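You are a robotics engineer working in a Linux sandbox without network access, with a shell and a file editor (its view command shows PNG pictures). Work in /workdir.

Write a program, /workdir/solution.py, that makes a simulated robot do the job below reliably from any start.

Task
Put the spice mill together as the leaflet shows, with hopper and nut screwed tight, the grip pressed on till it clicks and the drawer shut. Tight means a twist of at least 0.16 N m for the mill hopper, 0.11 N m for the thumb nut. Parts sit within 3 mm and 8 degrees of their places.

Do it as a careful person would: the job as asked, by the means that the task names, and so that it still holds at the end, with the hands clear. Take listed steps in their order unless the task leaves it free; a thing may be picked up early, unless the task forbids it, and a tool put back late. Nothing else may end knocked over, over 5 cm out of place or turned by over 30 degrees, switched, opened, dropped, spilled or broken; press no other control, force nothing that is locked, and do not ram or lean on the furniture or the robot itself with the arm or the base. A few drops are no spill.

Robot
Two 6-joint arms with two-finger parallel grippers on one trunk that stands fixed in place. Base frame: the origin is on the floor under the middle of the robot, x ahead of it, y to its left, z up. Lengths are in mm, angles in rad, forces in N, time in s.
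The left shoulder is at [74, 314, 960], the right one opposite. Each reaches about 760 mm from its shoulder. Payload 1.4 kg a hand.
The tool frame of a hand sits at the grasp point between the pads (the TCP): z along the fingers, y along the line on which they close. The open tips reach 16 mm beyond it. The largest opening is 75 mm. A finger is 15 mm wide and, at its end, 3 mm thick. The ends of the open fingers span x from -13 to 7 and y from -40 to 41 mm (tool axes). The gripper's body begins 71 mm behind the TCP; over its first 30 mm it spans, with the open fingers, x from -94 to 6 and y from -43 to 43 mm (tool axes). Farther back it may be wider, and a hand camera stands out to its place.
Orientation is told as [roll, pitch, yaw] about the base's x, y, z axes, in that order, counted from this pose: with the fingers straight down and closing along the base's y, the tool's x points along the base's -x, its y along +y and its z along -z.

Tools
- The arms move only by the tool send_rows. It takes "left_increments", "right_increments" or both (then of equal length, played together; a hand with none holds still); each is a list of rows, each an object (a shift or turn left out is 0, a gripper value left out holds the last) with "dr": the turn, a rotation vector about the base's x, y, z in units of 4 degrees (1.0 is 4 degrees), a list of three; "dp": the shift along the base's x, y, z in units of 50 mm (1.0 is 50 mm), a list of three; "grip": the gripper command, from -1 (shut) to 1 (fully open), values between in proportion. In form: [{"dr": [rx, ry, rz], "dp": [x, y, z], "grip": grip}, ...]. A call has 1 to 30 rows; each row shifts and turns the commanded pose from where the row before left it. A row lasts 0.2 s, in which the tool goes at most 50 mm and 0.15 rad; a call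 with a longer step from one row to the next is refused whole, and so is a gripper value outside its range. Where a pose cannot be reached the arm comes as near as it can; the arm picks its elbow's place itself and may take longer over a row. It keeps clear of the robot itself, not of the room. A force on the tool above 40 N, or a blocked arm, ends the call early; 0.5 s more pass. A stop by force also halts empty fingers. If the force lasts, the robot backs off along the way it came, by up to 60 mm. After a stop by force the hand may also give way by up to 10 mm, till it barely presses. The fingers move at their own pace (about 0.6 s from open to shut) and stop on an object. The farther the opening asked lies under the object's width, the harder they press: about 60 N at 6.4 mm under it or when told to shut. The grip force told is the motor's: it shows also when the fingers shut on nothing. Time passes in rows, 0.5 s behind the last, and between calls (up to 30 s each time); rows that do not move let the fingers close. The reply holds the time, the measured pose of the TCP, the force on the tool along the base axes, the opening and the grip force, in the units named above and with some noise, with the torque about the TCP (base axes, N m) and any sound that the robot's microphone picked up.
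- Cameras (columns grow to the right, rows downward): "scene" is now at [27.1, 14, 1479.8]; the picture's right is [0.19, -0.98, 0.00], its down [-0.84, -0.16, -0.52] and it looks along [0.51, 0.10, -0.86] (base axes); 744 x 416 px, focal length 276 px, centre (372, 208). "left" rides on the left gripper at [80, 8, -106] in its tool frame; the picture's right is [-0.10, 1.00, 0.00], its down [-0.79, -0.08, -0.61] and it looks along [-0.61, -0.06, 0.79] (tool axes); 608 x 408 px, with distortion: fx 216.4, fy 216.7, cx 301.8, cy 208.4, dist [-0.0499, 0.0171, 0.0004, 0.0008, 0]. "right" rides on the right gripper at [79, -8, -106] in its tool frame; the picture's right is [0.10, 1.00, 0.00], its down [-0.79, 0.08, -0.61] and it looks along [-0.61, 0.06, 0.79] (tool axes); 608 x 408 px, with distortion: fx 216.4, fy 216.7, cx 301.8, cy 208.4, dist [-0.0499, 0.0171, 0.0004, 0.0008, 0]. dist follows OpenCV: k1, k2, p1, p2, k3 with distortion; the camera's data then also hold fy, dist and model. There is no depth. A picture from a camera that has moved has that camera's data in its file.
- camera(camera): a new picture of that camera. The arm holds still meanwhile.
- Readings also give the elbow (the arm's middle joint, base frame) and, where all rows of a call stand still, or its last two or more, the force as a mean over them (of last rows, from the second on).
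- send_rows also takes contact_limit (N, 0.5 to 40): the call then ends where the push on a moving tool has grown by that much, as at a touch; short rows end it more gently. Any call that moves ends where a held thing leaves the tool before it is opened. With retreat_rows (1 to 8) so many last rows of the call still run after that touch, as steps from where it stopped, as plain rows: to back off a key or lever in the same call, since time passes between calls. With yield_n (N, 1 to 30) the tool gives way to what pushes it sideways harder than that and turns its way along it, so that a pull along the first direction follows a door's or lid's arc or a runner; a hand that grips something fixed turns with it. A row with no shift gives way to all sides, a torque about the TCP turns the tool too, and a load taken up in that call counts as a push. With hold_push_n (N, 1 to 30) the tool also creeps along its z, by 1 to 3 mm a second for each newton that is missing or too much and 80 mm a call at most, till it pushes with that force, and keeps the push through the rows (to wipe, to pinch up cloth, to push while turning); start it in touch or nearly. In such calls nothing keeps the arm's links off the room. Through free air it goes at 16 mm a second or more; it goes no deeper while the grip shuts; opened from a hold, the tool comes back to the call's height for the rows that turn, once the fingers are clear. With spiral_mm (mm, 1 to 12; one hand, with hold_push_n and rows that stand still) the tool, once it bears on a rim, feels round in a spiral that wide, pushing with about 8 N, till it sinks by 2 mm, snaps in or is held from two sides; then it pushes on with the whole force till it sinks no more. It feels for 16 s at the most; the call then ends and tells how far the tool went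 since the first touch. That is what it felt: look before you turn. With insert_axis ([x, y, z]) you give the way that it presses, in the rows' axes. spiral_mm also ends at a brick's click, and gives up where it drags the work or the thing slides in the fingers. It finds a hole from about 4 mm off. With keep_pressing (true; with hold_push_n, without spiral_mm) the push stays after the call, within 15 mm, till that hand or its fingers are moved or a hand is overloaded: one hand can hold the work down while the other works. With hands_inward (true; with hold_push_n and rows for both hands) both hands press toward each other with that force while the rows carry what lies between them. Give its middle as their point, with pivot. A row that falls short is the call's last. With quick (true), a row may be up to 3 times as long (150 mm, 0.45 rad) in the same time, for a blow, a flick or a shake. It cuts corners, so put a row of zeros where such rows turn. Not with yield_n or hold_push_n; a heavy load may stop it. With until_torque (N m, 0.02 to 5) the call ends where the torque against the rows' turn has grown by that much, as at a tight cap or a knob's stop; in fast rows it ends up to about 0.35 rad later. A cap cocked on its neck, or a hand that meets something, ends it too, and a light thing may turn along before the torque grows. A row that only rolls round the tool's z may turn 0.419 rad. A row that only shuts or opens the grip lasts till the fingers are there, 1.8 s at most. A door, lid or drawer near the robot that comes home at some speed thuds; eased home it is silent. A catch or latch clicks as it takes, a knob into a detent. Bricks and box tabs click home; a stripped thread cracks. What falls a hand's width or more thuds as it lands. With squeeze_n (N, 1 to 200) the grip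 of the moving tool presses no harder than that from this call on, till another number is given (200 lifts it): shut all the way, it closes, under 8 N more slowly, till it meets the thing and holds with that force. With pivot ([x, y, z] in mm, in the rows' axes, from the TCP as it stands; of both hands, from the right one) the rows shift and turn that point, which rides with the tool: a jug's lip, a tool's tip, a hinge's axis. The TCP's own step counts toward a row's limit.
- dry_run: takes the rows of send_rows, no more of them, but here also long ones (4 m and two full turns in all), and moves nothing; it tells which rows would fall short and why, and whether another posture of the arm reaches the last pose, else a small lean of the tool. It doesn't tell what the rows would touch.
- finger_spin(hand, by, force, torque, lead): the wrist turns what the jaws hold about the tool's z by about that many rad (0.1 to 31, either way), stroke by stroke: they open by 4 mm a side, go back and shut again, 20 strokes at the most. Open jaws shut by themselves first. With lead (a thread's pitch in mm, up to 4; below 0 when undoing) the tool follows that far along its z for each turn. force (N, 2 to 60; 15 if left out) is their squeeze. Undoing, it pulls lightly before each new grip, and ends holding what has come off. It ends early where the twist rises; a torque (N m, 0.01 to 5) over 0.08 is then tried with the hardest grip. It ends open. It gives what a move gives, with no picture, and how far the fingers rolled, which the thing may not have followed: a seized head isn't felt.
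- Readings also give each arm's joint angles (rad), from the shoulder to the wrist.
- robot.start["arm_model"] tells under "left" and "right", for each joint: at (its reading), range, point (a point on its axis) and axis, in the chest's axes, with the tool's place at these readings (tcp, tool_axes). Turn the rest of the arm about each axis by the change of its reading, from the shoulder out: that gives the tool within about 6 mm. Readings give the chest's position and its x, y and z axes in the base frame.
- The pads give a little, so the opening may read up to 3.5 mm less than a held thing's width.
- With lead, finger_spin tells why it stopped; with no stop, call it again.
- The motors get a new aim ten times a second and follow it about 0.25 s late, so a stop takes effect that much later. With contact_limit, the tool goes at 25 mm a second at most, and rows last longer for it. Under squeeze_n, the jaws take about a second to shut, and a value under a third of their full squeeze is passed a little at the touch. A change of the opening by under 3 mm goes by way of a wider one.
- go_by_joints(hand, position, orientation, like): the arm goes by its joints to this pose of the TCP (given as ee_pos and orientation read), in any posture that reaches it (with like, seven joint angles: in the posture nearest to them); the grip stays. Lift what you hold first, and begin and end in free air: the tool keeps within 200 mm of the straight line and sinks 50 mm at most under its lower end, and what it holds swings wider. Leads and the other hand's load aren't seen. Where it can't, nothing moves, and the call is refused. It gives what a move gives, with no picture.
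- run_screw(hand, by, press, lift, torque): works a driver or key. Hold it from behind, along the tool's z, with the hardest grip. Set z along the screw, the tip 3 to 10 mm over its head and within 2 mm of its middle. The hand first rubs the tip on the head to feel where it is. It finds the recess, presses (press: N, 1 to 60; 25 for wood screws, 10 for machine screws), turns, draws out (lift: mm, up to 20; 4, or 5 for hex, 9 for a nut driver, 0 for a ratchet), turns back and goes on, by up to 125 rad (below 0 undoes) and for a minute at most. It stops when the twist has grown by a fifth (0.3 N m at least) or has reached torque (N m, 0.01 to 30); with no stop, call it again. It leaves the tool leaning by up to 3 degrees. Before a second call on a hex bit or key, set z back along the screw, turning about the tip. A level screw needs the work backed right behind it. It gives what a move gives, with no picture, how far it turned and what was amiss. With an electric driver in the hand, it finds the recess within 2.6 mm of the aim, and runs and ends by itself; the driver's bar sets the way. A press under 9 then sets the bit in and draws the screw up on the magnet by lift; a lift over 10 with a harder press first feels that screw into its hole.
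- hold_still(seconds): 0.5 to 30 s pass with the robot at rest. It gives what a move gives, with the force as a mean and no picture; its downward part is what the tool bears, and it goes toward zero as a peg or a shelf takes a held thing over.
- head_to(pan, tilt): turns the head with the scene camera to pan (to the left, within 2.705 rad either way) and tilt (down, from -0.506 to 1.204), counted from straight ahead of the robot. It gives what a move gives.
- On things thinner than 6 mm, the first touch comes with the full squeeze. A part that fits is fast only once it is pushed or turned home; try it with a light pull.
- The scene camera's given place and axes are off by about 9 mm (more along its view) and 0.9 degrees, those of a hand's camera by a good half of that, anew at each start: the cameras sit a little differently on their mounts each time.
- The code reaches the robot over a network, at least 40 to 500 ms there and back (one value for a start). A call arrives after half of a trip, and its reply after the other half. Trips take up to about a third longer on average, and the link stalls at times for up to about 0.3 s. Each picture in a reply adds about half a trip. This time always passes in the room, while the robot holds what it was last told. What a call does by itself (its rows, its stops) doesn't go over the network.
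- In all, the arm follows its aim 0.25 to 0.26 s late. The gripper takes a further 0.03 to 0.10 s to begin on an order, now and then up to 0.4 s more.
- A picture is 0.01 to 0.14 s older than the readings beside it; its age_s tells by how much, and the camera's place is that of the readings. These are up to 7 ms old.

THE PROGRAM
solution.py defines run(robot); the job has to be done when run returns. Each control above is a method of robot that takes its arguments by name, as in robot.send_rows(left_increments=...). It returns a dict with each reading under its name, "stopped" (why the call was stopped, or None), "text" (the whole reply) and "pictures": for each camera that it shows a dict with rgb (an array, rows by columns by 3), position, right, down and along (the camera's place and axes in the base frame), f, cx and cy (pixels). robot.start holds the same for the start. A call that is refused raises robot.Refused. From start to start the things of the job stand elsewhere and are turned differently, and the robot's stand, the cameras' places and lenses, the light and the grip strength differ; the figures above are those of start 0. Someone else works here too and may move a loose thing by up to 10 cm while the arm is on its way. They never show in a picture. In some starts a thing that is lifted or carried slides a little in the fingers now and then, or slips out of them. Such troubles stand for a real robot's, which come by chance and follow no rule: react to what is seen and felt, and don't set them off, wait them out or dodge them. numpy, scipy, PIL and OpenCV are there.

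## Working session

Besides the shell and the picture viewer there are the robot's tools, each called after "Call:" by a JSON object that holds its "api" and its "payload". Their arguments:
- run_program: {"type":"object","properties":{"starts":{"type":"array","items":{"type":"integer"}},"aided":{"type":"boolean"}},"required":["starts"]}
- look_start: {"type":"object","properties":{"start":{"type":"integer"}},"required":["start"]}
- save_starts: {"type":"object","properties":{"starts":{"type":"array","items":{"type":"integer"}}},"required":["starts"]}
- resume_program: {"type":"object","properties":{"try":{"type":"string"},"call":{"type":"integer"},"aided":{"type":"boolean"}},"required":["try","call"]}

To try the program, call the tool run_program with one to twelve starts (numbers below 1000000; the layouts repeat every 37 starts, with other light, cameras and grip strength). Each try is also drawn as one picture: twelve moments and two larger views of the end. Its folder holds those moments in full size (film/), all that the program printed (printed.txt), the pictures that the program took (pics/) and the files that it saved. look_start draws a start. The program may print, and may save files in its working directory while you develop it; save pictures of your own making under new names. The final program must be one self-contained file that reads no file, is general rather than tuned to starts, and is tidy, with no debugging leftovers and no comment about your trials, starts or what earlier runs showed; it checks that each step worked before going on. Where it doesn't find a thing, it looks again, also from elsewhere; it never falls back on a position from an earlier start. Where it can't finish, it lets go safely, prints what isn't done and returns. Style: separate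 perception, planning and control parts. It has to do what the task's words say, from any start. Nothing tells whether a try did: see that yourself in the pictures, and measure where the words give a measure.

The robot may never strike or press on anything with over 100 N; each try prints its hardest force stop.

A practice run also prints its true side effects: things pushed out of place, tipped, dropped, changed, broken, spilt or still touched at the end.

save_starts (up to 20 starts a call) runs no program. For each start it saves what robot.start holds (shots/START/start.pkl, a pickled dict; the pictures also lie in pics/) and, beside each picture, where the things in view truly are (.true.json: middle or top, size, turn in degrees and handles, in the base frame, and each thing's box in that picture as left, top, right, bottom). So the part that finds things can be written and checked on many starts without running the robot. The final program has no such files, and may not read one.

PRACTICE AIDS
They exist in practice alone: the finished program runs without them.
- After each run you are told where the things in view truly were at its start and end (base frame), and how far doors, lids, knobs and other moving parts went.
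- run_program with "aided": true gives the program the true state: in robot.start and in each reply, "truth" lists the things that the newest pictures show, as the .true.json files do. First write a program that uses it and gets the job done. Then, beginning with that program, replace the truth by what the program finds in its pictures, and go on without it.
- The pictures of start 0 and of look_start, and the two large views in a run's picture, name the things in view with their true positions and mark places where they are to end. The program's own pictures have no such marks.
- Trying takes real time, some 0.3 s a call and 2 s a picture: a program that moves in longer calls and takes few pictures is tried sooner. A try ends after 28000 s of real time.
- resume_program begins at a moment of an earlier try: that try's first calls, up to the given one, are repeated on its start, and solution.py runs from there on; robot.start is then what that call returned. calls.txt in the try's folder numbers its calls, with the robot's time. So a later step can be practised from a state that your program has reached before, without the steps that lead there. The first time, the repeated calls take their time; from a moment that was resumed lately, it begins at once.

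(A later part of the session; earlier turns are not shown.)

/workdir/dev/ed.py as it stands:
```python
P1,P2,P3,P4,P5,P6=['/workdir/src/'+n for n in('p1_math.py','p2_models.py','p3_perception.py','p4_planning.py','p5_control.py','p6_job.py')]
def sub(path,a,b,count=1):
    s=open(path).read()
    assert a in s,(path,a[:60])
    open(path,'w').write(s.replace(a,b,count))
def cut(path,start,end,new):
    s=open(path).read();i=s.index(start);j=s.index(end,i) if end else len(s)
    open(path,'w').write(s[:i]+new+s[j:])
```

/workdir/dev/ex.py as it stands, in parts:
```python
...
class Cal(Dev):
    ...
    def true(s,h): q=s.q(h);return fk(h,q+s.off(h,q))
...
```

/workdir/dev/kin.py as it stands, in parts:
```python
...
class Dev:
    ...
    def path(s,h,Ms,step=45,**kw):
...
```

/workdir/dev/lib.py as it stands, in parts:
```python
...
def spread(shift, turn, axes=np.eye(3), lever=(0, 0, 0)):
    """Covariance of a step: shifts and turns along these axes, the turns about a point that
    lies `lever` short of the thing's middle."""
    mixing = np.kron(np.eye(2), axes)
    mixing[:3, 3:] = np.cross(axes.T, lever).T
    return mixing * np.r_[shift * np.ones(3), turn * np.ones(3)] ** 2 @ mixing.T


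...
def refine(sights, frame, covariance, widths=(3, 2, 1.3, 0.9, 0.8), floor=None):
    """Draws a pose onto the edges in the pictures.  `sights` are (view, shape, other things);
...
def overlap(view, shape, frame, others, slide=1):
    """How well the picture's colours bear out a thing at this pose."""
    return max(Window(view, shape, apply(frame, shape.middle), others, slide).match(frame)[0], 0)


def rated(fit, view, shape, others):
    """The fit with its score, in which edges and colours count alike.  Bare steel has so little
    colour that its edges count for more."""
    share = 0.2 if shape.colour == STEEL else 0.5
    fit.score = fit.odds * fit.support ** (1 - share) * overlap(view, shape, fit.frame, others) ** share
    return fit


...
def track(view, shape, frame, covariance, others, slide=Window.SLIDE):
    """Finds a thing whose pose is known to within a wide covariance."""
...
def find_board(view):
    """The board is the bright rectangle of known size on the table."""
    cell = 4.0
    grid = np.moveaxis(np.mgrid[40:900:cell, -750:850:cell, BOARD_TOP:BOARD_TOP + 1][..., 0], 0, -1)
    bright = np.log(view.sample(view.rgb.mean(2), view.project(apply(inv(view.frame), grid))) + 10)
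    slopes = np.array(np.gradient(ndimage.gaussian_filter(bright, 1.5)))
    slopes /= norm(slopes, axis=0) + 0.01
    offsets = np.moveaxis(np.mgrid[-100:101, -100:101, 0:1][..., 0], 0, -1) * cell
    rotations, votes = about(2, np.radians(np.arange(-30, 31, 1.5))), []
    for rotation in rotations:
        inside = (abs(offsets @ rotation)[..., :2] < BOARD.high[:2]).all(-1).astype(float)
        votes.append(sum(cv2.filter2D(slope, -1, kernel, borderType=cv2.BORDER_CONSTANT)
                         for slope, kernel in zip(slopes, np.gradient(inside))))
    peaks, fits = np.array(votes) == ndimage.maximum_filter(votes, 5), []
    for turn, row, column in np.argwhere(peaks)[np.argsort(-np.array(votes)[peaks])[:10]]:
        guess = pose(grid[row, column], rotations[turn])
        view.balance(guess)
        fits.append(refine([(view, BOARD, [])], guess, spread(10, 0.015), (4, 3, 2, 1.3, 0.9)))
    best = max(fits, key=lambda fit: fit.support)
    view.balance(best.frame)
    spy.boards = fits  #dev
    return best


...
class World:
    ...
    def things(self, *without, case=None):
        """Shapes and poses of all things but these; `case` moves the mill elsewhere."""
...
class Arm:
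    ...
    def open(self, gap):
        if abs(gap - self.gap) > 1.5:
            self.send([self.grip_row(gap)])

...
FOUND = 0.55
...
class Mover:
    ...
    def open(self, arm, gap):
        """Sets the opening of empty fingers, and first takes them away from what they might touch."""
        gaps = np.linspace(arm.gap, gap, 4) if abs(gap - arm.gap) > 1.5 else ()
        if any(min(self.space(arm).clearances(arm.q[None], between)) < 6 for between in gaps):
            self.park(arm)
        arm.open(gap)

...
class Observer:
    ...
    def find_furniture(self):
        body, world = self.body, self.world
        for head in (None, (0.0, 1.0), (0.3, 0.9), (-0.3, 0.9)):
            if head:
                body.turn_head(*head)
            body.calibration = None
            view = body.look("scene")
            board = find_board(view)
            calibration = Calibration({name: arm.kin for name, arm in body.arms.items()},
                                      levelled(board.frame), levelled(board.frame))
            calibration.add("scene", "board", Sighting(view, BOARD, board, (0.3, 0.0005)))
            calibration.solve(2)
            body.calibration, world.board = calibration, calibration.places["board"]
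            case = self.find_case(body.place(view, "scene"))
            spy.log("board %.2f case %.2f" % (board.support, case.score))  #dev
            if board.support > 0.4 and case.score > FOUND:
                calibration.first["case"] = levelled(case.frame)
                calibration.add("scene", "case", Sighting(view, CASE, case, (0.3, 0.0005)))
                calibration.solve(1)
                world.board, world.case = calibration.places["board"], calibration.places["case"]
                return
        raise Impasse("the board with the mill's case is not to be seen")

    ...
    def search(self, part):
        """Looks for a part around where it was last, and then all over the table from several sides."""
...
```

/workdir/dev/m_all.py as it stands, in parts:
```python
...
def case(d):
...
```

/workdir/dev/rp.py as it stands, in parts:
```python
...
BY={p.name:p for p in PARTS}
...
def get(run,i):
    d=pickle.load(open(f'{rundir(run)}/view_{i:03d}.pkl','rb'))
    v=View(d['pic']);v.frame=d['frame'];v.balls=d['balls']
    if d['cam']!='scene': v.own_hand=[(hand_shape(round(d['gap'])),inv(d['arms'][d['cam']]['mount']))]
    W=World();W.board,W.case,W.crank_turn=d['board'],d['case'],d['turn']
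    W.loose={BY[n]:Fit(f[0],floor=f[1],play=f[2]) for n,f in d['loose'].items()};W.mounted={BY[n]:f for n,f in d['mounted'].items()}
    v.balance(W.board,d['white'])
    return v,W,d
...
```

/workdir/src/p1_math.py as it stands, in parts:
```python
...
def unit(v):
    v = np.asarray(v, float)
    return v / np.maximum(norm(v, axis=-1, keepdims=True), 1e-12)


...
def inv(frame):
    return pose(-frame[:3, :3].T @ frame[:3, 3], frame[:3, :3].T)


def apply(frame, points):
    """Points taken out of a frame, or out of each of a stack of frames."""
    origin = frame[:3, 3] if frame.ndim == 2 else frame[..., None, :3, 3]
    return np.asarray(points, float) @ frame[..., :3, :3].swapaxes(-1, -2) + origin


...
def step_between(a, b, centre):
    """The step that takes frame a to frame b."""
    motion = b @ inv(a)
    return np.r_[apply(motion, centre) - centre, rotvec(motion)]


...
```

```bash
cd /workdir && python3 - <<'E'
import sys; sys.path.insert(0,'dev')
from ed import *
sub(P3,'''    spy.boards = fits  #dev
''','')
sub(P6,'''        for head in (None, (0.0, 1.0), (0.3, 0.9), (-0.3, 0.9)):
''','''        for clear, head in itertools.product((0.74, 0.55), (None, (0.3, 0.9), (-0.3, 0.9), (0.1, 1.05))):
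''')
sub(P6,'''if board.support > 0.4 and case.score > FOUND:''','''if board.support > clear and case.score > FOUND:''')
E
grep -v '^[23]' runs/034_start204/log.txt | cut -c3-180 | grep -n -B12 -A12 -E "SETBACK" | cut -d: -f2- | sed 's/^[0-9]*-//' | head -120
```

```text
 334s c181 #37 mill 0.80 [ 0.1 -0.1  1.5] [0.03 0.03 0.03]
 5.8 F [-4.1, -0.6, 7.4]
 342s c187 #37 strokes -1.88 1.68
 405s c201 #37   stroke 1.97 h -4.5 M -0.08 STOP
 411s c208 #37   felt [0.2, 0.15, 0.16, 0.22, 0.2, 0.25, 0.22]
 425s c218 #37 TIGHT 2.03 turns [0.26, 0.33, 0.34, 0.27, 0.31, 0.31, 0.63]
 428s c221 #38 mill 0.66 [-1.5  0.2  2.1] [ 0.22  0.2  -0.26]
 428s c221 #38 VERIFY hopper 0.55 off [-0.1  0.3  1. ] tilt 0.3 |true foot 77.0 (seat 77.0) tilt 0
 434s c223 #39 MOVE cover left mount hold (0, 0, 18) pitch 15>30 gap 39 cost 0.5 to [409. 173. 874.]
 441s c226 #40 close cover 0.76 (0.75) at [379. 521. 757.] tilt 14 |true err [0.3 5.6 0.4] tilt 16
 447s c232 #40 picked gap 20.9 miss [ 0.7 -0.4 -0.1]
 the held thing left the tool; the commanded pose is now the measured one heard None
 451s c235 #40 SETBACK the cover slipped out of the fingers
 462s c242 #42 find cover 0.69 (0.55) at [450. 381. 761.] tilt 0 |true err [ 4.4  1.1 -8.1] tilt 18
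 462s c242 #42 MOVE cover left mount hold (0, 0, 18) pitch 30>30 gap 39 cost 0.6 to [409. 173. 874.]
 467s c245 #43 close cover 0.63 (0.53) at [448. 378. 763.] tilt 0 |true err [ 2.5 -1.4 -5.9] tilt 18
 471s c249 #43 SETBACK the fingers met something on their way down
 477s c253 #44 MOVE cover left mount hold (0, 0, 18) pitch 30>30 gap 39 cost 3.5 to [409. 173. 874.]
 482s c256 #45 close cover 0.68 (0.56) at [445. 383. 765.] tilt 0 |true err [ 1.5 -0.2 -2.2] tilt 10
 487s c261 #45 picked gap 20.2 miss [ 1.3 -0.9  1.8]
 493s c266 #46 held 0.79 [-1.3 -1.   2.2] [-0.9 -6.6 -0. ]; wide 0.79 [-1.6 -1.2  2.6] [-0.6 -8.4 -2.8] |true err [ 2.1 -2.6  1.7] tilt 8 own tilt 6.3
 493s c266 #46 mill 0.73 [-0.  -1.6  2.2] [ 0.06  0.23 -0.46]
 494s c268 #47 held 0.77 [-0.2  0.   0.2] [-0.2 -1.4 -0. ]; wide 0.77 [-0.2  0.   0.3] [-0.3 -1.9 -2.3] |true err [ 1.6 -2.5  1.3] tilt 2 own tilt 1.2
 494s c268 #47 mill 0.76 [-0.4 -1.1  2.2] [ 0.1   0.23 -0.45]
 -0.8 F [-1.6, 1.1, 1.8]
 503s c275 #48 mill 0.71 [ 0.2 -0.7  1.8] [ 0.05  0.35 -0.45]
 503s c275 #48 VERIFY cover 0.73 off [-0.5 -0.1  0.5] tilt 1.2 |true foot 122.0 (seat 122.5) tilt 0
 509s c278 #49 MOVE collar right mount hold (0, 0, 8) pitch 45>45 gap 47 cost 0.5 to [409. 173. 895.]
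 519s c282 #50 close collar 0.83 (0.81) at [238. 261. 761.] tilt 0 |true err [-4.5  2.4  3.6] tilt 0
-
 597s c363 #59   seen at [ 4.3 -3.9  7.9]
 8.5 F [-2.6, -7.5, 8.3]
 603s c369 #60 held 0.78 [ 0.1 -0.  -0. ] [ 0.1  0.1 -0. ]; wide 0.76 [-2.8  1.  -0. ] [-0.   0.5 -0.1] |true err [ 2.3 10.3  0.1] tilt 10 own tilt 0.9
 603s c369 #60 mill 0.63 [-4.3 -0.3  3. ] [-0.14  0.2   0.11]
 603s c369 #60   seen at [ 1.7 -3.4  8.5]
 8.5 F [-4.3, -12.0, 11.6]
 8.1 F [-6.1, -9.5, 8.1]
 -2.1 F [-2.5, -2.7, 3.3]
 621s c387 #61 mill 0.59 [-1.  -1.8  3.4] [-0.04  0.23 -0.08]
 621s c387 #61 VERIFY collar 0.01 off [-0.1 -0.7  1.3] tilt 0.7 |true foot 0.0 (seat 143.3) tilt 0
 632s c391 #62 mill 0.71 [0.5 1.5 1.8] [-0.15  0.26 -0.34]
 632s c391 #62 VERIFY collar 0.05 off [-0.2 -0.4  9.5] tilt 0.4 |true foot 0.0 (seat 143.3) tilt 0
 632s c391 #62 SETBACK the collar is not on its seat
 641s c395 #64 mill 0.76 [0.  0.9 1.5] [-0.21  0.29 -0.34]
 641s c395 #64 on mill? collar 0.05 [-0.5 -0.2  9.1]
 646s c397 #65 find collar 0.87 (0.85) at [303. 132. 757.] tilt 0 |true err [ 1.  -1.8  0.3] tilt 0
 646s c397 #65 MOVE collar left mount hold (0, 0, 8) pitch 30>30 gap 47 cost 0.6 to [409. 173. 895.]
 652s c401 #66 close collar 0.86 (0.85) at [304. 132. 758.] tilt 0 |true err [ 1.8 -2.   0.6] tilt 0
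 657s c405 #66 picked gap 28.4 miss [-0.3 -0.6  1.2]
 664s c410 #67 held 0.79 [-0.1 -0.4  1.1] [-0.1  0.3 -0. ]; wide 0.80 [-0.7 -0.5  1.3] [0.2 0.6 0.1] |true err [3.4 1.7 1.7] tilt 0 own tilt 0.4
 664s c410 #67 mill 0.72 [1.7 1.7 1.3] [-0.21  0.18 -0.24]
 -0.1 F [-0.5, 0.2, 4.7]
 671s c416 #68 mill 0.74 [ 0.7 -0.2  2.7] [-0.12  0.22 -0.77]
 671s c416 #68 VERIFY collar 0.74 off [-0.4  0.   0.5] tilt 1.9 |true foot 143.0 (seat 143.3) tilt 0
 676s c419 #69 MOVE crank left mount hold (24, 0, 8) pitch 0>0 gap 29 cost 3.2 to [409. 173. 908.]
 687s c423 #70 close crank 0.52 (0.78) at [400. -20. 772.] tilt 0 |true err [-2.  -3.1  5.8] tilt 0 dyaw -0.2
 694s c429 #70 SETBACK the fingers shut to 13.7 mm on the crank
 702s c433 #71 MOVE crank left mount hold (24, 0, 8) pitch 0>0 gap 29 cost 3.3 to [409. 173. 908.]
 712s c436 #72 close crank 0.53 (0.80) at [398. -18. 771.] tilt 0 |true err [-3.  -1.4  5.2] tilt 0 dyaw 0.1
 720s c442 #72 picked gap 11.2 miss [ 0.9 -1.6  1.9]
 727s c446 #73 held 0.54 [ 1.6 -0.3  1. ] [-0.1 -0.5  0.4]; wide 0.55 [ 1.8 -0.2  0.7] [-0.1 -0.7  0.6] |true err [-0.5  2.   2.8] tilt 0 dyaw -0.6 own tilt 0.7
 727s c446 #73 mill 0.72 [-0.1  1.5  1.8] [-0.25  0.22 -0.39]
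 10.2 F [0.6, -0.5, 10.2]
 11.4
 5.7
 -0.8
 743s c457 #74 mill 0.75 [-0.4  1.1  1.4] [-0.19  0.19 -0.43]
 743s c457 #74 VERIFY crank 0.59 off [1.3 0.8 2.2] tilt 5.9 |true foot 149.0 (seat 156.3) tilt 6
 743s c457 #74 crank seen 0.58 (0.68) turn 0.5 pin [ 70.3   1.2 149.7] |true 0
```

```bash
cd /workdir; grep -v '^[23]' runs/034_start204/log.txt | cut -c3-200 | awk '{t=$1+0} t>=509 && t<=622' | sed 's/np.float64//g' | cut -c1-175; cd dev; python3 rp.py ../v/a.png 3 500 mill 034_start204:51,52,54,57,60,61
```

```text
 509s c278 #49 MOVE collar right mount hold (0, 0, 8) pitch 45>45 gap 47 cost 0.5 to [409. 173. 895.]
 519s c282 #50 close collar 0.83 (0.81) at [238. 261. 761.] tilt 0 |true err [-4.5  2.4  3.6] tilt 0
 524s c287 #50 picked gap 28.1 miss [-1.   1.9  3. ]
 530s c292 #51 held 0.74 [-0.1  0.5  1.8] [-0.2  0.2  0. ]; wide 0.81 [ 4.7  1.1 -1.2] [-1.   9.1  0.3] |true err [3.8 1.8 1.9] tilt 0 own tilt 0.2
 530s c292 #51 mill 0.69 [ 0.1 -1.4  2.6] [-0.25  0.14  0.09]
 532s c294 #52 held 0.80 [-0.  -0.1 -0.4] [-0.4  0.2 -0. ]; wide 0.80 [-0.3 -0.1 -0.4] [-0.9  0.2  2.2] |true err [5.  6.2 0.9] tilt 8 own tilt 0.9
 532s c294 #52 mill 0.71 [-0.2 -1.3  3.3] [-0.15  0.17  0.17]
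 536s c297 #52   lower (0, 0): 32.0 F [-2.3, -1.2, 2.2]
 536s c298 #53 held 0.79 [0.  0.2 0.7] [-0.2 -0.2  0. ]; wide 0.79 [-0.7  0.9  0.7] [-0.4 -0.1 -0.1] |true err [5.1 6.  0.7] tilt 11 own tilt 1.8
 536s c298 #53 mill 0.67 [-0.5 -2.5  2.6] [-0.2   0.25  0.26]
 536s c298 #53   seen at [ 5.6  4.6 33.4]
 541s c303 #53   lower (0, 0): 35.1 F [-0.9, -1.5, 2.0]
 541s c304 #54 held 0.80 [ 0.  -0.2 -0.3] [-0.2  0.1 -0. ]; wide 0.81 [ 2.6 -0.1 -0.2] [-0.3 -0.2 -0.4] |true err [3.4 7.  1.1] tilt 12 own tilt 2.6
 541s c304 #54 mill 0.65 [-2.3 -1.6  2.5] [-0.21  0.29  0.41]
 541s c304 #54   seen at [ 5.8  4.7 34.9]
 547s c309 #54   lower (2.2, 0): 25.8 F [0.5, -0.4, 0.7]
 552s c314 #54   lower (-2.2, 0): 29.5 F [2.6, 4.2, 0.8]
 556s c319 #54   lower (0, 2): 34.8 F [-0.3, -1.1, 6.2]
 556s c320 #55 held 0.80 [ 0.   0.1 -0.1] [-0.2  0.1  0. ]; wide 0.80 [-2.3 -0.1 -0.1] [-0.4  0.4  0.2] |true err [3.8 6.6 0.9] tilt 11 own tilt 1.9
 556s c320 #55 mill 0.65 [-1.5 -2.8  2.6] [-0.14 -0.06  0.77]
 556s c320 #55   seen at [ 0.4  5.6 34.6]
 562s c325 #55   lower (0, -2): 34.7 F [-0.9, -1.8, 3.9]
 562s c326 #56 held 0.80 [ 0.1 -0.   0.1] [ 0. -0. -0.]; wide 0.81 [ 0.8 -0.   0.1] [ 0.1 -0.1 -0.1] |true err [3.5 6.4 1. ] tilt 12 own tilt 2.6
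 562s c326 #56 mill 0.65 [-2.3 -2.5  2.5] [-0.16  0.16 -0.05]
 562s c326 #56   seen at [ 4.9  3.  34.8]
 566s c330 #56   lower ((3.6), (0.0)): 35.0 F [-0.6, 0.3, 4.0]
 572s c335 #56   lower ((-3.5968865409838062), (0.14969038475984578)): 34.4 F [-4.3, -3.7, 2.7]
 576s c339 #56   lower ((1.9450883011253033), (3.0292955453084276)): 25.3 F [0.5, 1.9, 1.6]
 576s c340 #57 held 0.78 [0.1 0.  0.1] [ 0.  -0.1  0. ]; wide 0.78 [-0.1  0.6  0. ] [-0.1 -0.1 -0.5] |true err [4.5 5.9 0.6] tilt 11 own tilt 1.5
 576s c340 #57 mill 0.66 [-1.1 -3.1  2.3] [-0.13  0.17 -0.35]
 576s c340 #57   seen at [ 1.6  6.1 25.6]
 581s c345 #57   lower ((-1.764938956826518), (-3.1376727806889178)): 28.5 F [0.5, 2.4, 1.8]
 581s c346 #58 held 0.78 [ 0.  -0.1 -0.1] [-0.   0.1 -0. ]; wide 0.78 [ 0.1 -0.1 -0.1] [-0.1  0.1 -0.1] |true err [5.7 5.5 1.3] tilt 12 own tilt 2.3
 581s c346 #58 mill 0.65 [-0.3 -4.2  2.7] [-0.14  0.12 -0.18]
 581s c346 #58   seen at [ 3.1  3.8 27.9]
 588s c352 #58   lower ((-1.8174459765594873), (3.1075537199359453)): 8.2 F [-5.4, -8.7, 9.6]
 592s c357 #58   lower ((1.6866600166813577), (-3.1804367605925514)): 8.1 F [-6.8, -9.4, 10.3]
 597s c362 #58   lower ((5.5), (0.0)): 8.0 F [-4.8, -10.1, 9.5]
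 597s c363 #59 held 0.79 [ 0.1 -0.2  0.1] [ 0.1 -0.3 -0. ]; wide 0.80 [ 0.9 -0.1  0.9] [ 0.7 -4.4 -0.2] |true err [ 2.9 10.2 -0.5] tilt 9 own tilt 0.7
 597s c363 #59 mill 0.66 [-3.4 -1.   2.9] [-0.21  0.09  0.01]
 597s c363 #59   seen at [ 4.3 -3.9  7.9]
 603s c368 #59   lower ((-5.495243326503037), (0.2286936433830977)): 8.5 F [-2.6, -7.5, 8.3]
 603s c369 #60 held 0.78 [ 0.1 -0.  -0. ] [ 0.1  0.1 -0. ]; wide 0.76 [-2.8  1.  -0. ] [-0.   0.5 -0.1] |true err [ 2.3 10.3  0.1] tilt 10 own tilt 0.9
 603s c369 #60 mill 0.63 [-4.3 -0.3  3. ] [-0.14  0.2   0.11]
 603s c369 #60   seen at [ 1.7 -3.4  8.5]
 608s c374 #60   lower ((2.9716626822747685), (4.628090416443431)): 8.5 F [-4.3, -12.0, 11.6]
 614s c379 #60   lower ((-2.696434517373847), (-4.793666748274735)): 8.1 F [-6.1, -9.5, 8.1]
 618s c384 #60   lower ((-2.7766535752992167), (4.747651516568806)): -2.1 F [-2.5, -2.7, 3.3]
 621s c387 #61 mill 0.59 [-1.  -1.8  3.4] [-0.04  0.23 -0.08]
 621s c387 #61 VERIFY collar 0.01 off [-0.1 -0.7  1.3] tilt 0.7 |true foot 0.0 (seat 143.3) tilt 0
```

View /workdir/v/a.png

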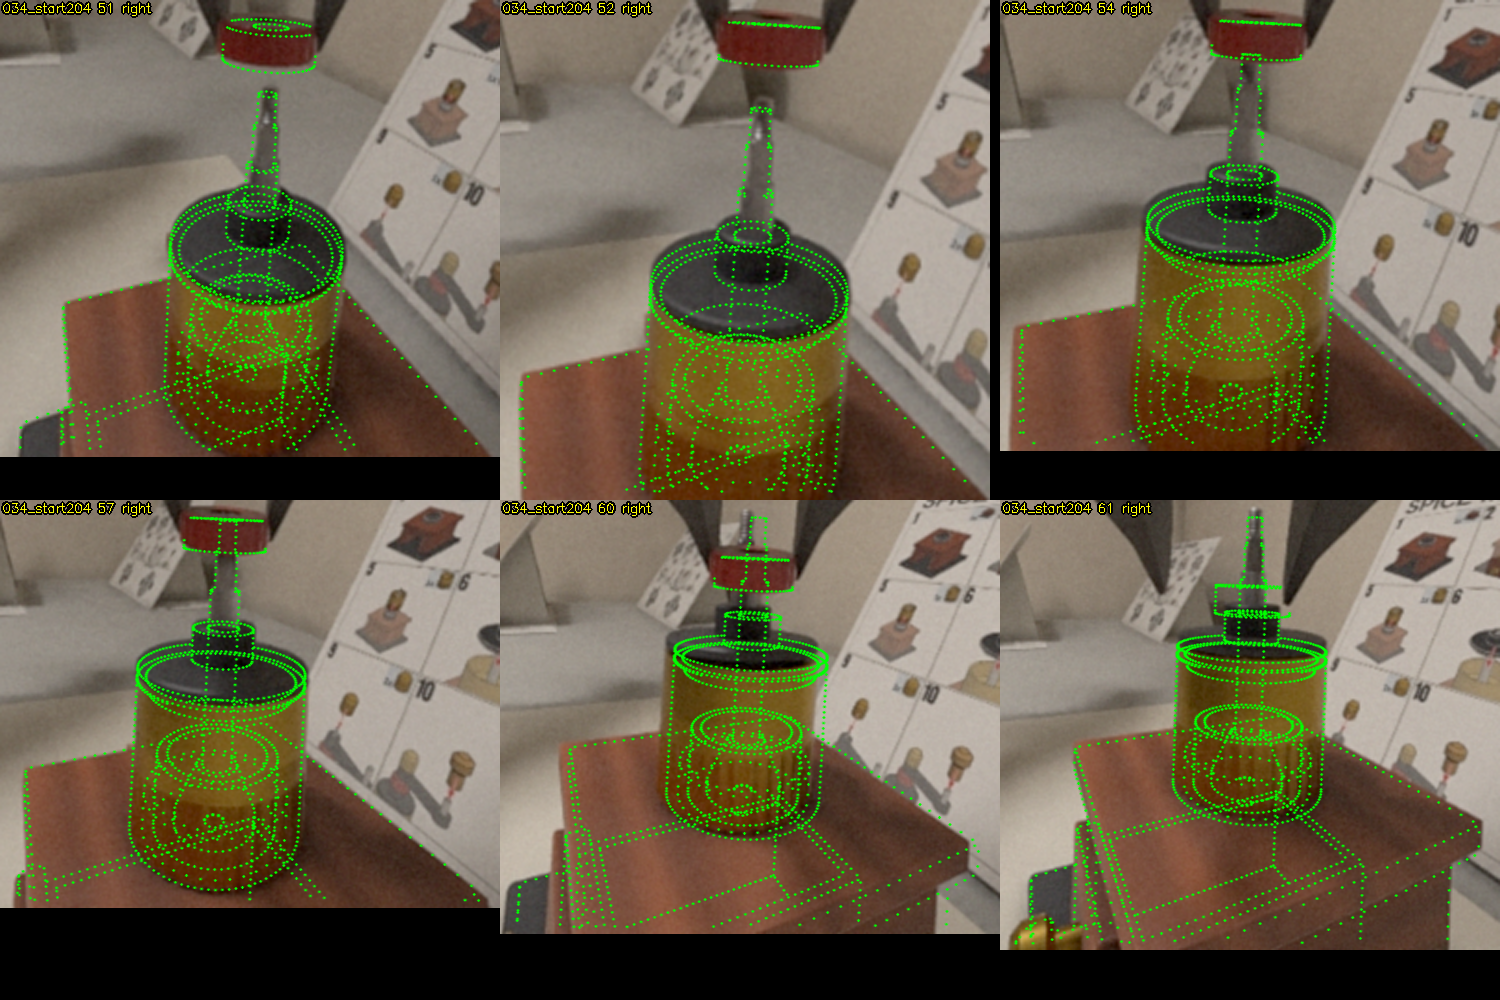

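```bash
cd /workdir/dev; python3 rp.py ../v/b.png 3 500 held 034_start204:51,52,53,57,59,60
```

```text
(no output)
```

View /workdir/v/b.png

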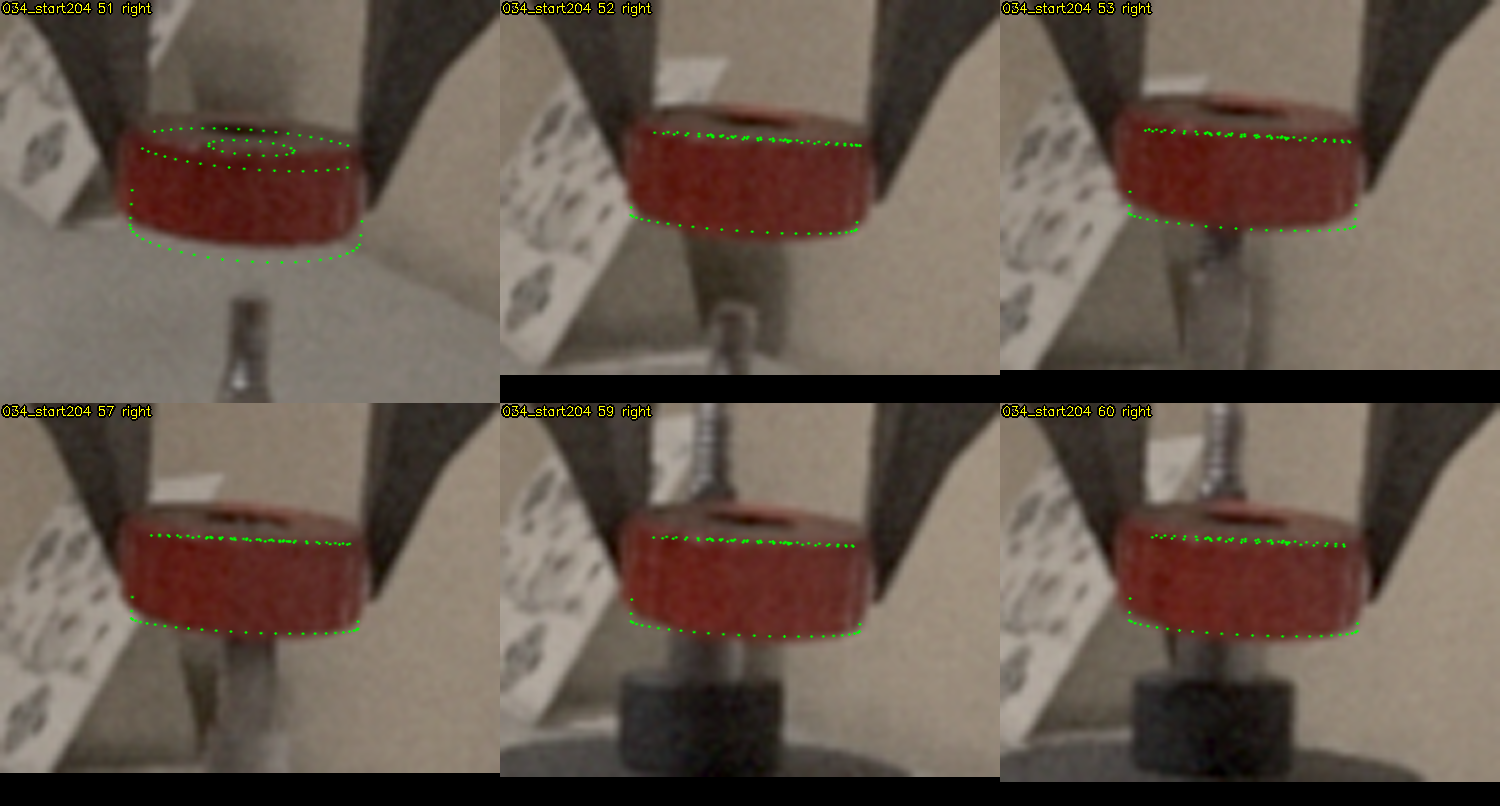

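```bash
cd /workdir; cat > dev/t_wide.py <<'E'
import re,glob,sys
for f in sorted(glob.glob('/workdir/runs/02[7-9]_*/log.txt')+glob.glob('/workdir/runs/03*_*/log.txt')):
    part=None;first=False
    for l in open(f):
        m=re.search(r'MOVE (.*?) (left|right) ',l)
        if m: part=m.group(1);first=True
        m=re.search(r'#(\d+) held ([\d.]+) (.*?); wide ([\d.]+) (.*?) \|true(.*)',l)
        if m:
            a,b=float(m.group(2)),float(m.group(4))
            if b>1.05*a: print(f.split('/')[3][:3]+'_'+f.split('/')[3][9:],m.group(1),part[:7],'1st' if first else '   ','%.2f>%.2f'%(a,b),re.sub(' +',' ',m.group(3)),'W',re.sub(' +',' ',m.group(5)),re.sub(' +',' ',m.group(6)).replace('own tilt','own'))
            first=False
E
python3 dev/t_wide.py | grep -v "034_213 6" | cut -c1-190
```

```text
028_105 76 thumb n     0.63>0.75 [-0.4 0.1 -1.9] [-0.2 -0.9 0.2] W [-3.1 0.6 4.9] [ -0.5 -16.5 1. ]  err [ -4.7 -1. -13.2] tilt 35 own 51.5
028_75 41 spindle 1st 0.50>0.54 [-0.3 -0.4 3.2] [0. 0.7 0. ] W [ 1.3 -0.6 4.8] [0.6 6.2 0. ]  err [ 5.4 -2.8 -1.3] tilt 0 own 1.2
028_75 63 collar 1st 0.46>0.78 [-0.7 -0.3 -1.7] [-0. 0.8 -0. ] W [-2.2 -0.3 -6.1] [-0.3 -0.1 -2.2]  err [ 2.8 -1.7 6.4] tilt 3 own 1.0
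028_75 69 crank 1st 0.36>0.51 [ 0.5 0.1 -1.3] [-0.1 0.4 -0.5] W [-9. 9.9 2.5] [ 0.1 -3. -11.5]  err [13.4 3.3 0.8] tilt 1 dyaw 15.7 own 0.4
028_75 70 crank     0.52>0.59 [-1.3 -0.1 0.7] [-0.3 0.5 -1.1] W [-0.1 -2.2 -1.6] [-0.3 3.4 -4.3]  err [-1.8 0.5 4.2] tilt 4 dyaw 3.9 own 1.2
028_79 47 crank 1st 0.27>0.31 [0.6 0.5 0.5] [0.1 0.6 0.6] W [6.9 3.7 2.5] [-0.9 -4.2 3.6]  err [-11.1 0.1 2.9] tilt 0 dyaw -16.5 own 0.5
028_79 48 crank     0.27>0.32 [0.4 0.7 1.2] [-0.1 0.2 0.3] W [4.2 9.6 2.4] [-0.4 -1.8 4.7]  err [-11.9 -2.6 2.4] tilt 1 dyaw -17.2 own 0.4
028_82 62 thumb n     0.70>0.74 [-0.4 -0.1 -0.2] [ 0.3 -1.6 0. ] W [-3.9 0.3 1.1] [ 0.9 -7.1 0.2]  err [-0.7 1.8 4.2] tilt 6 own 1.3
028_85 43 crank 1st 0.22>0.31 [ 0.1 -0.3 -0.6] [-0.1 -0.3 0.4] W [-1.3 15.7 1.7] [ 0.7 -15.9 1.5]  err [ 4.7 10.6 0.7] tilt 1 dyaw 16.7 own 0.0
028_85 48 crank 1st 0.40>0.46 [0.7 0.2 2.7] [-0.5 -0.6 0.1] W [ 4.3 2.4 -0.3] [0.2 2. 2.3]  err [ 8.2 -4.1 4.5] tilt 2 dyaw -14.9 own 0.4
028_85 68 thumb n 1st 0.63>0.78 [-0. 0.3 -0. ] [0. 0.1 0. ] W [-1.5 0.2 1. ] [ 0.3 -19.5 -1. ]  err [ 0.9 -4.1 2.9] tilt 108 own 88.3
029_120 48 crank     0.55>0.68 [-0.3 -1.1 -1. ] [ 0.2 0.7 -0.1] W [ 0.8 -1.1 -0.8] [ 0.3 8.8 -0.1]  err [ 0.8 -0.9 1.7] tilt 7 dyaw -0.1 own 1.1
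029_128 75 thumb n 1st 0.72>0.81 [-0.5 -0.2 1.8] [ 0.2 0.9 -0. ] W [-3.1 -2. 2.6] [ 0. -0.1 -2.2]  err [7.5 1.3 2.7] tilt 0 own 1.0
029_143 47 collar 1st 0.73>0.81 [-0.2 0. 0.8] [-0.1 0.1 0. ] W [ 3.7 0.3 -1.6] [-0.7 7.2 0.2]  err [ 3.3 -0.7 3. ] tilt 1 own 0.2
033_152 38 hopper 1st 0.71>0.83 [-0.7 0.9 -4.1] [ 1.2 3.4 -0.1] W [-0.8 1. -6.3] [ 0. -2.3 -0.4]  err [ 0.5 -0.3 5.9] tilt 2 own 3.7
033_153 48 crank 1st 0.51>0.61 [-0.9 1.1 -0.6] [ 0.8 -0. -0.1] W [-2.8 2.8 0.3] [ 0.1 0.2 -2.8]  err [ 1.6 -0.1 2.9] tilt 1 dyaw 3.0 own 0.9
034_204 51 collar 1st 0.74>0.81 [-0.1 0.5 1.8] [-0.2 0.2 0. ] W [ 4.7 1.1 -1.2] [-1. 9.1 0.3]  err [3.8 1.8 1.9] tilt 0 own 0.2
034_205 61 thumb n 1st 0.03>0.32 [-0.4 0.1 -2.2] [-0. 0.2 0. ] W [ -5.3 -0.2 -16.5] [ 0.4 -11.4 -0.1]  err [ 3.1 0.9 31.8] tilt 0 own 0.7
034_206 46 crank     0.39>0.41 [-0.3 0.5 0.4] [-0.1 -0.1 0.1] W [0.6 1.4 1.4] [-0.2 -1.7 3.5]  err [-3.6 -7.9 0.6] tilt 1 dyaw -9.4 own 1.4
034_209 24 drawer 1st 0.58>0.62 [-1.7 -0.3 0.6] [0.1 0. 0.6] W [-3.3 -0.7 0.1] [0.2 0.4 0.3]  err [0.7 0.3 3.8] tilt 1 dyaw -0.7 own 0.4
034_211 40 ring bu 1st 0.59>0.71 [-1.2 0.4 5.2] [ 0.7 -1.5 0. ] W [-11.5 -1.1 10.2] [ 0.4 1.1 -0. ]  err [10.3 -4.3 -2.3] tilt 1 own 1.4
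034_217 46 collar 1st 0.73>0.84 [-0.1 0.3 2.3] [ 0. -0.1 -0. ] W [ 4.9 1. -0.6] [-0.5 8.5 0.1]  err [3.7 0. 2.7] tilt 1 own 0.3
```

```bash
cd /workdir; grep -n "def cast" -A32 src/p1_math.py | tail -45; cat > dev/t_held.py <<'E'
from rp import *
import sys,re
class A: pass
def redo(run,i):
    v,W,d=get(run,i);a=d['arms'][d['cam']];part=BY[a['part']]
    expected=a['pose']@inv(a['grasp']);others=W.things();closing=a['pose'][:3,1];ahead=unit(np.cross(closing,Z));axes=np.array([ahead,closing,np.cross(ahead,closing)]).T
    lever=apply(expected,part.shape.middle)-apply(a['pose'],8*Z)
    fit=rated(refine([(v,part.shape,others)],expected,spread((0.8,0.5,1.5),(0.012,0.03,0.012),axes,lever)),v,part.shape,others)
    slid=track(v,part.shape,expected,spread((3,0.5,6),(0.02,0.2,0.03),axes,lever),others)
    def rel(f):
        s=step_between(expected,f.frame,apply(expected,part.shape.middle));return '%.2f (e%.2f c%.2f) %s %s'%(f.score,f.support,overlap(v,part.shape,f.frame,others),(axes.T@s[:3]).round(1),np.degrees(axes.T@s[3:]).round(1))
    print(run,i,part.name,rel(fit),'W',rel(slid))
for a in sys.argv[1:]:
    r,i=a.split(':');r=r.replace('_','_start')
    for k in i.split(','): redo(r,int(k))
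E
cd dev; python3 t_held.py 029_143:47 034_204:51 034_217:46 028_75:63 029_120:48 028_82:62 028_85:68 033_152:38
```

```text
186-        radius, rise = r0 + taper * (eye[2] - z0), rays[:, 2:]
187-        across, toward = 1 - rise ** 2, rays[:, :2] @ eye[:2, None]
188-        qa, qb = across - (taper * rise) ** 2, toward - radius * taper * rise
189-        with np.errstate(all="ignore"):
190-            root = np.sqrt(qb ** 2 - qa * (eye[:2] @ eye[:2] - radius ** 2))
191-            t = np.stack([(-qb - root) / qa, (-qb + root) / qa])
192-            height = eye[2] + t * rise
193-            t = np.where((height - z0) * (height - z1) < 0, t, np.inf)
194-            t = np.where(t > 0, t, np.inf).min(0)
195-            plane = (z0[flat] - eye[2]) / rise
196-            reach = eye[:2] @ eye[:2] + plane * (2 * toward + plane * across)
197-            on_ring = (reach - r0[flat] ** 2) * (reach - r1[flat] ** 2) < 0
198-            t[:, flat] = np.where(on_ring & (plane > 0), plane, np.inf)
199-        near, normal = t.min(1), self.normals[t.argmin(1)]
200-        radial = unit(eye[:2] + rays[:, :2] * np.minimum(near, 1e6)[:, None])
201-        return near, np.c_[radial * normal[:, :1], normal[:, 1]] @ self.place[:3, :3].T
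202-
203-    def distance(self, points):
204-        points = apply(inv(self.place), points)
205-        flat = np.c_[np.hypot(points[:, 0], points[:, 1]), points[:, 2]][:, None] - self.a
206-        along = self.b - self.a
207-        share = np.clip((flat * along).sum(2) / (along ** 2).sum(1), 0, 1)
208-        gaps = norm(flat - share[..., None] * along, axis=2).min(1)
209-        with np.errstate(all="ignore"):
210-            crossing = flat[..., 1] / along[:, 1]
211-            crossed = (crossing >= 0) & (crossing < 1) & (crossing * along[:, 0] > flat[..., 0])
212-        return np.where(crossed.sum(1) % 2, -gaps, gaps)
213-
--
286:def cast(things, rays):
287-    """Shoots rays from the origin at (shape, pose) pairs: distance, normal, material, thing."""
288-    depth, normals = np.full(len(rays), np.inf), np.zeros((len(rays), 3))
289-    material, owner = np.zeros(len(rays), int), np.full(len(rays), -1)
290-    for index, (shape, frame) in enumerate(things):
291-        eye, local = inv(frame)[:3, 3], rays @ frame[:3, :3]
292-        for solid, (middle, radius) in zip(shape.solids, shape.balls):
293-            to_ball = middle - eye
294-            near = np.flatnonzero(to_ball @ to_ball - (local @ to_ball) ** 2 < radius ** 2)
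295-            if len(near):
296-                t, normal = solid.cast(eye, local[near])
297-                hit = t < depth[near]
298-                near = near[hit]
299-                depth[near], normals[near] = t[hit], normal[hit] @ frame[:3, :3].T
300-                material[near], owner[near] = solid.material, index
301-    return depth, normals, material, owner
029_start143 47 collar 0.73 (e0.73 c0.73) [-0.2  0.   0.8] [-0.1  0.1  0. ] W 0.81 (e0.77 c0.85) [ 3.7  0.3 -1.6] [-0.7  7.2  0.2]
034_start204 51 collar 0.74 (e0.72 c0.77) [-0.1  0.5  1.8] [-0.2  0.2  0. ] W 0.81 (e0.83 c0.80) [ 4.7  1.1 -1.2] [-1.   9.1  0.3]
034_start217 46 collar 0.73 (e0.72 c0.74) [-0.1  0.3  2.3] [ 0.  -0.1 -0. ] W 0.84 (e0.82 c0.86) [ 4.9  1.  -0.6] [-0.5  8.5  0.1]
028_start75 63 collar 0.46 (e0.35 c0.62) [-0.7 -0.3 -1.7] [-0.   0.8 -0. ] W 0.78 (e0.74 c0.82) [-2.2 -0.3 -6.1] [-0.3 -0.1 -2.2]
029_start120 48 crank 0.55 (e0.48 c0.62) [-0.3 -1.1 -1. ] [ 0.2  0.7 -0.1] W 0.68 (e0.72 c0.65) [ 0.8 -1.1 -0.8] [ 0.3  8.8 -0.1]
028_start82 62 thumb nut 0.71 (e0.70 c0.73) [ 0.   0.1 -0.3] [ 0.3 -2.5  0. ] W 0.75 (e0.75 c0.74) [-1.3  0.2  0.4] [ 1.  -7.   0.2]
028_start85 68 thumb nut 0.69 (e0.63 c0.75) [-0.5  0.2  1.3] [ 0.  -0.7  0.1] W 0.79 (e0.82 c0.77) [ 2.6  0.6 -0.8] [  0.1 -19.9  -1. ]
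033_start152 38 hopper 0.71 (e0.58 c0.87) [-0.7  0.9 -4.1] [ 1.2  3.4 -0.1] W 0.83 (e0.79 c0.88) [-0.8  1.  -6.3] [ 0.  -2.3 -0.4]
```

```bash
cd /workdir && wc -l src/*.py && ls dev runs | head -120
```

```text
   301 src/p1_math.py
   246 src/p2_models.py
   527 src/p3_perception.py
   445 src/p4_planning.py
   324 src/p5_control.py
   877 src/p6_job.py
  2720 total
dev:
__pycache__
arm.pkl
cal.pkl
cal_025_start37.pkl
cal_025_start39.pkl
cal_025_start43.pkl
cal_025_start44.pkl
cal_025_start46.pkl
cal_025_start47.pkl
cal_025_start48.pkl
cal_025_start51.pkl
cal_025_start54.pkl
cal_025_start60.pkl
cal_025_start62.pkl
cal_025_start68.pkl
cl.py
collect.py
data.py
ed.py
ex.py
kin.py
lib.py
log_13.pkl
m_all.py
m_arm.py
m_arm2.py
m_case.py
m_fing.py
m_fr.py
m_fr2.py
mfit.py
names.py
o1.txt
o2.txt
pal0.pkl
pal1.pkl
par.sh
rp.py
spy.py
st_hop.pkl
st_hop2.pkl
sv.py
t1.py
t2.py
t_b.py
t_board.py
t_cal.py
t_crank.py
t_crank2.py
t_crank3.py
t_held.py
t_knob.py
t_like.py
t_pal.py
t_plan.py
t_probe.py
t_r.py
t_regrip.py
t_sag.py
t_scene.py
t_scores.py
t_stiff.py
t_wide.py
t_x.py
t_y.py

runs:
002_start1
004_start0
005_start0
006_start9
007_start31
007_start32
008_start31
009_start13
009_start3
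009_start34
009_start9
010_start13
011_start13
012_start13
013_start13
014_start13
015_start13
016_start13
017_start13
018_start13
019_start13
020_start13
021_start13
022_start13
023_start13
024_start13
025_start37
025_start39
025_start43
025_start44
025_start46
025_start47
025_start48
025_start51
025_start54
025_start60
025_start62
025_start68
026_start13
027_start13
027_start3
027_start31
027_start32
027_start34
027_start9
028_start103
028_start105
028_start75
028_start77
028_start79
028_start82
028_start85
```

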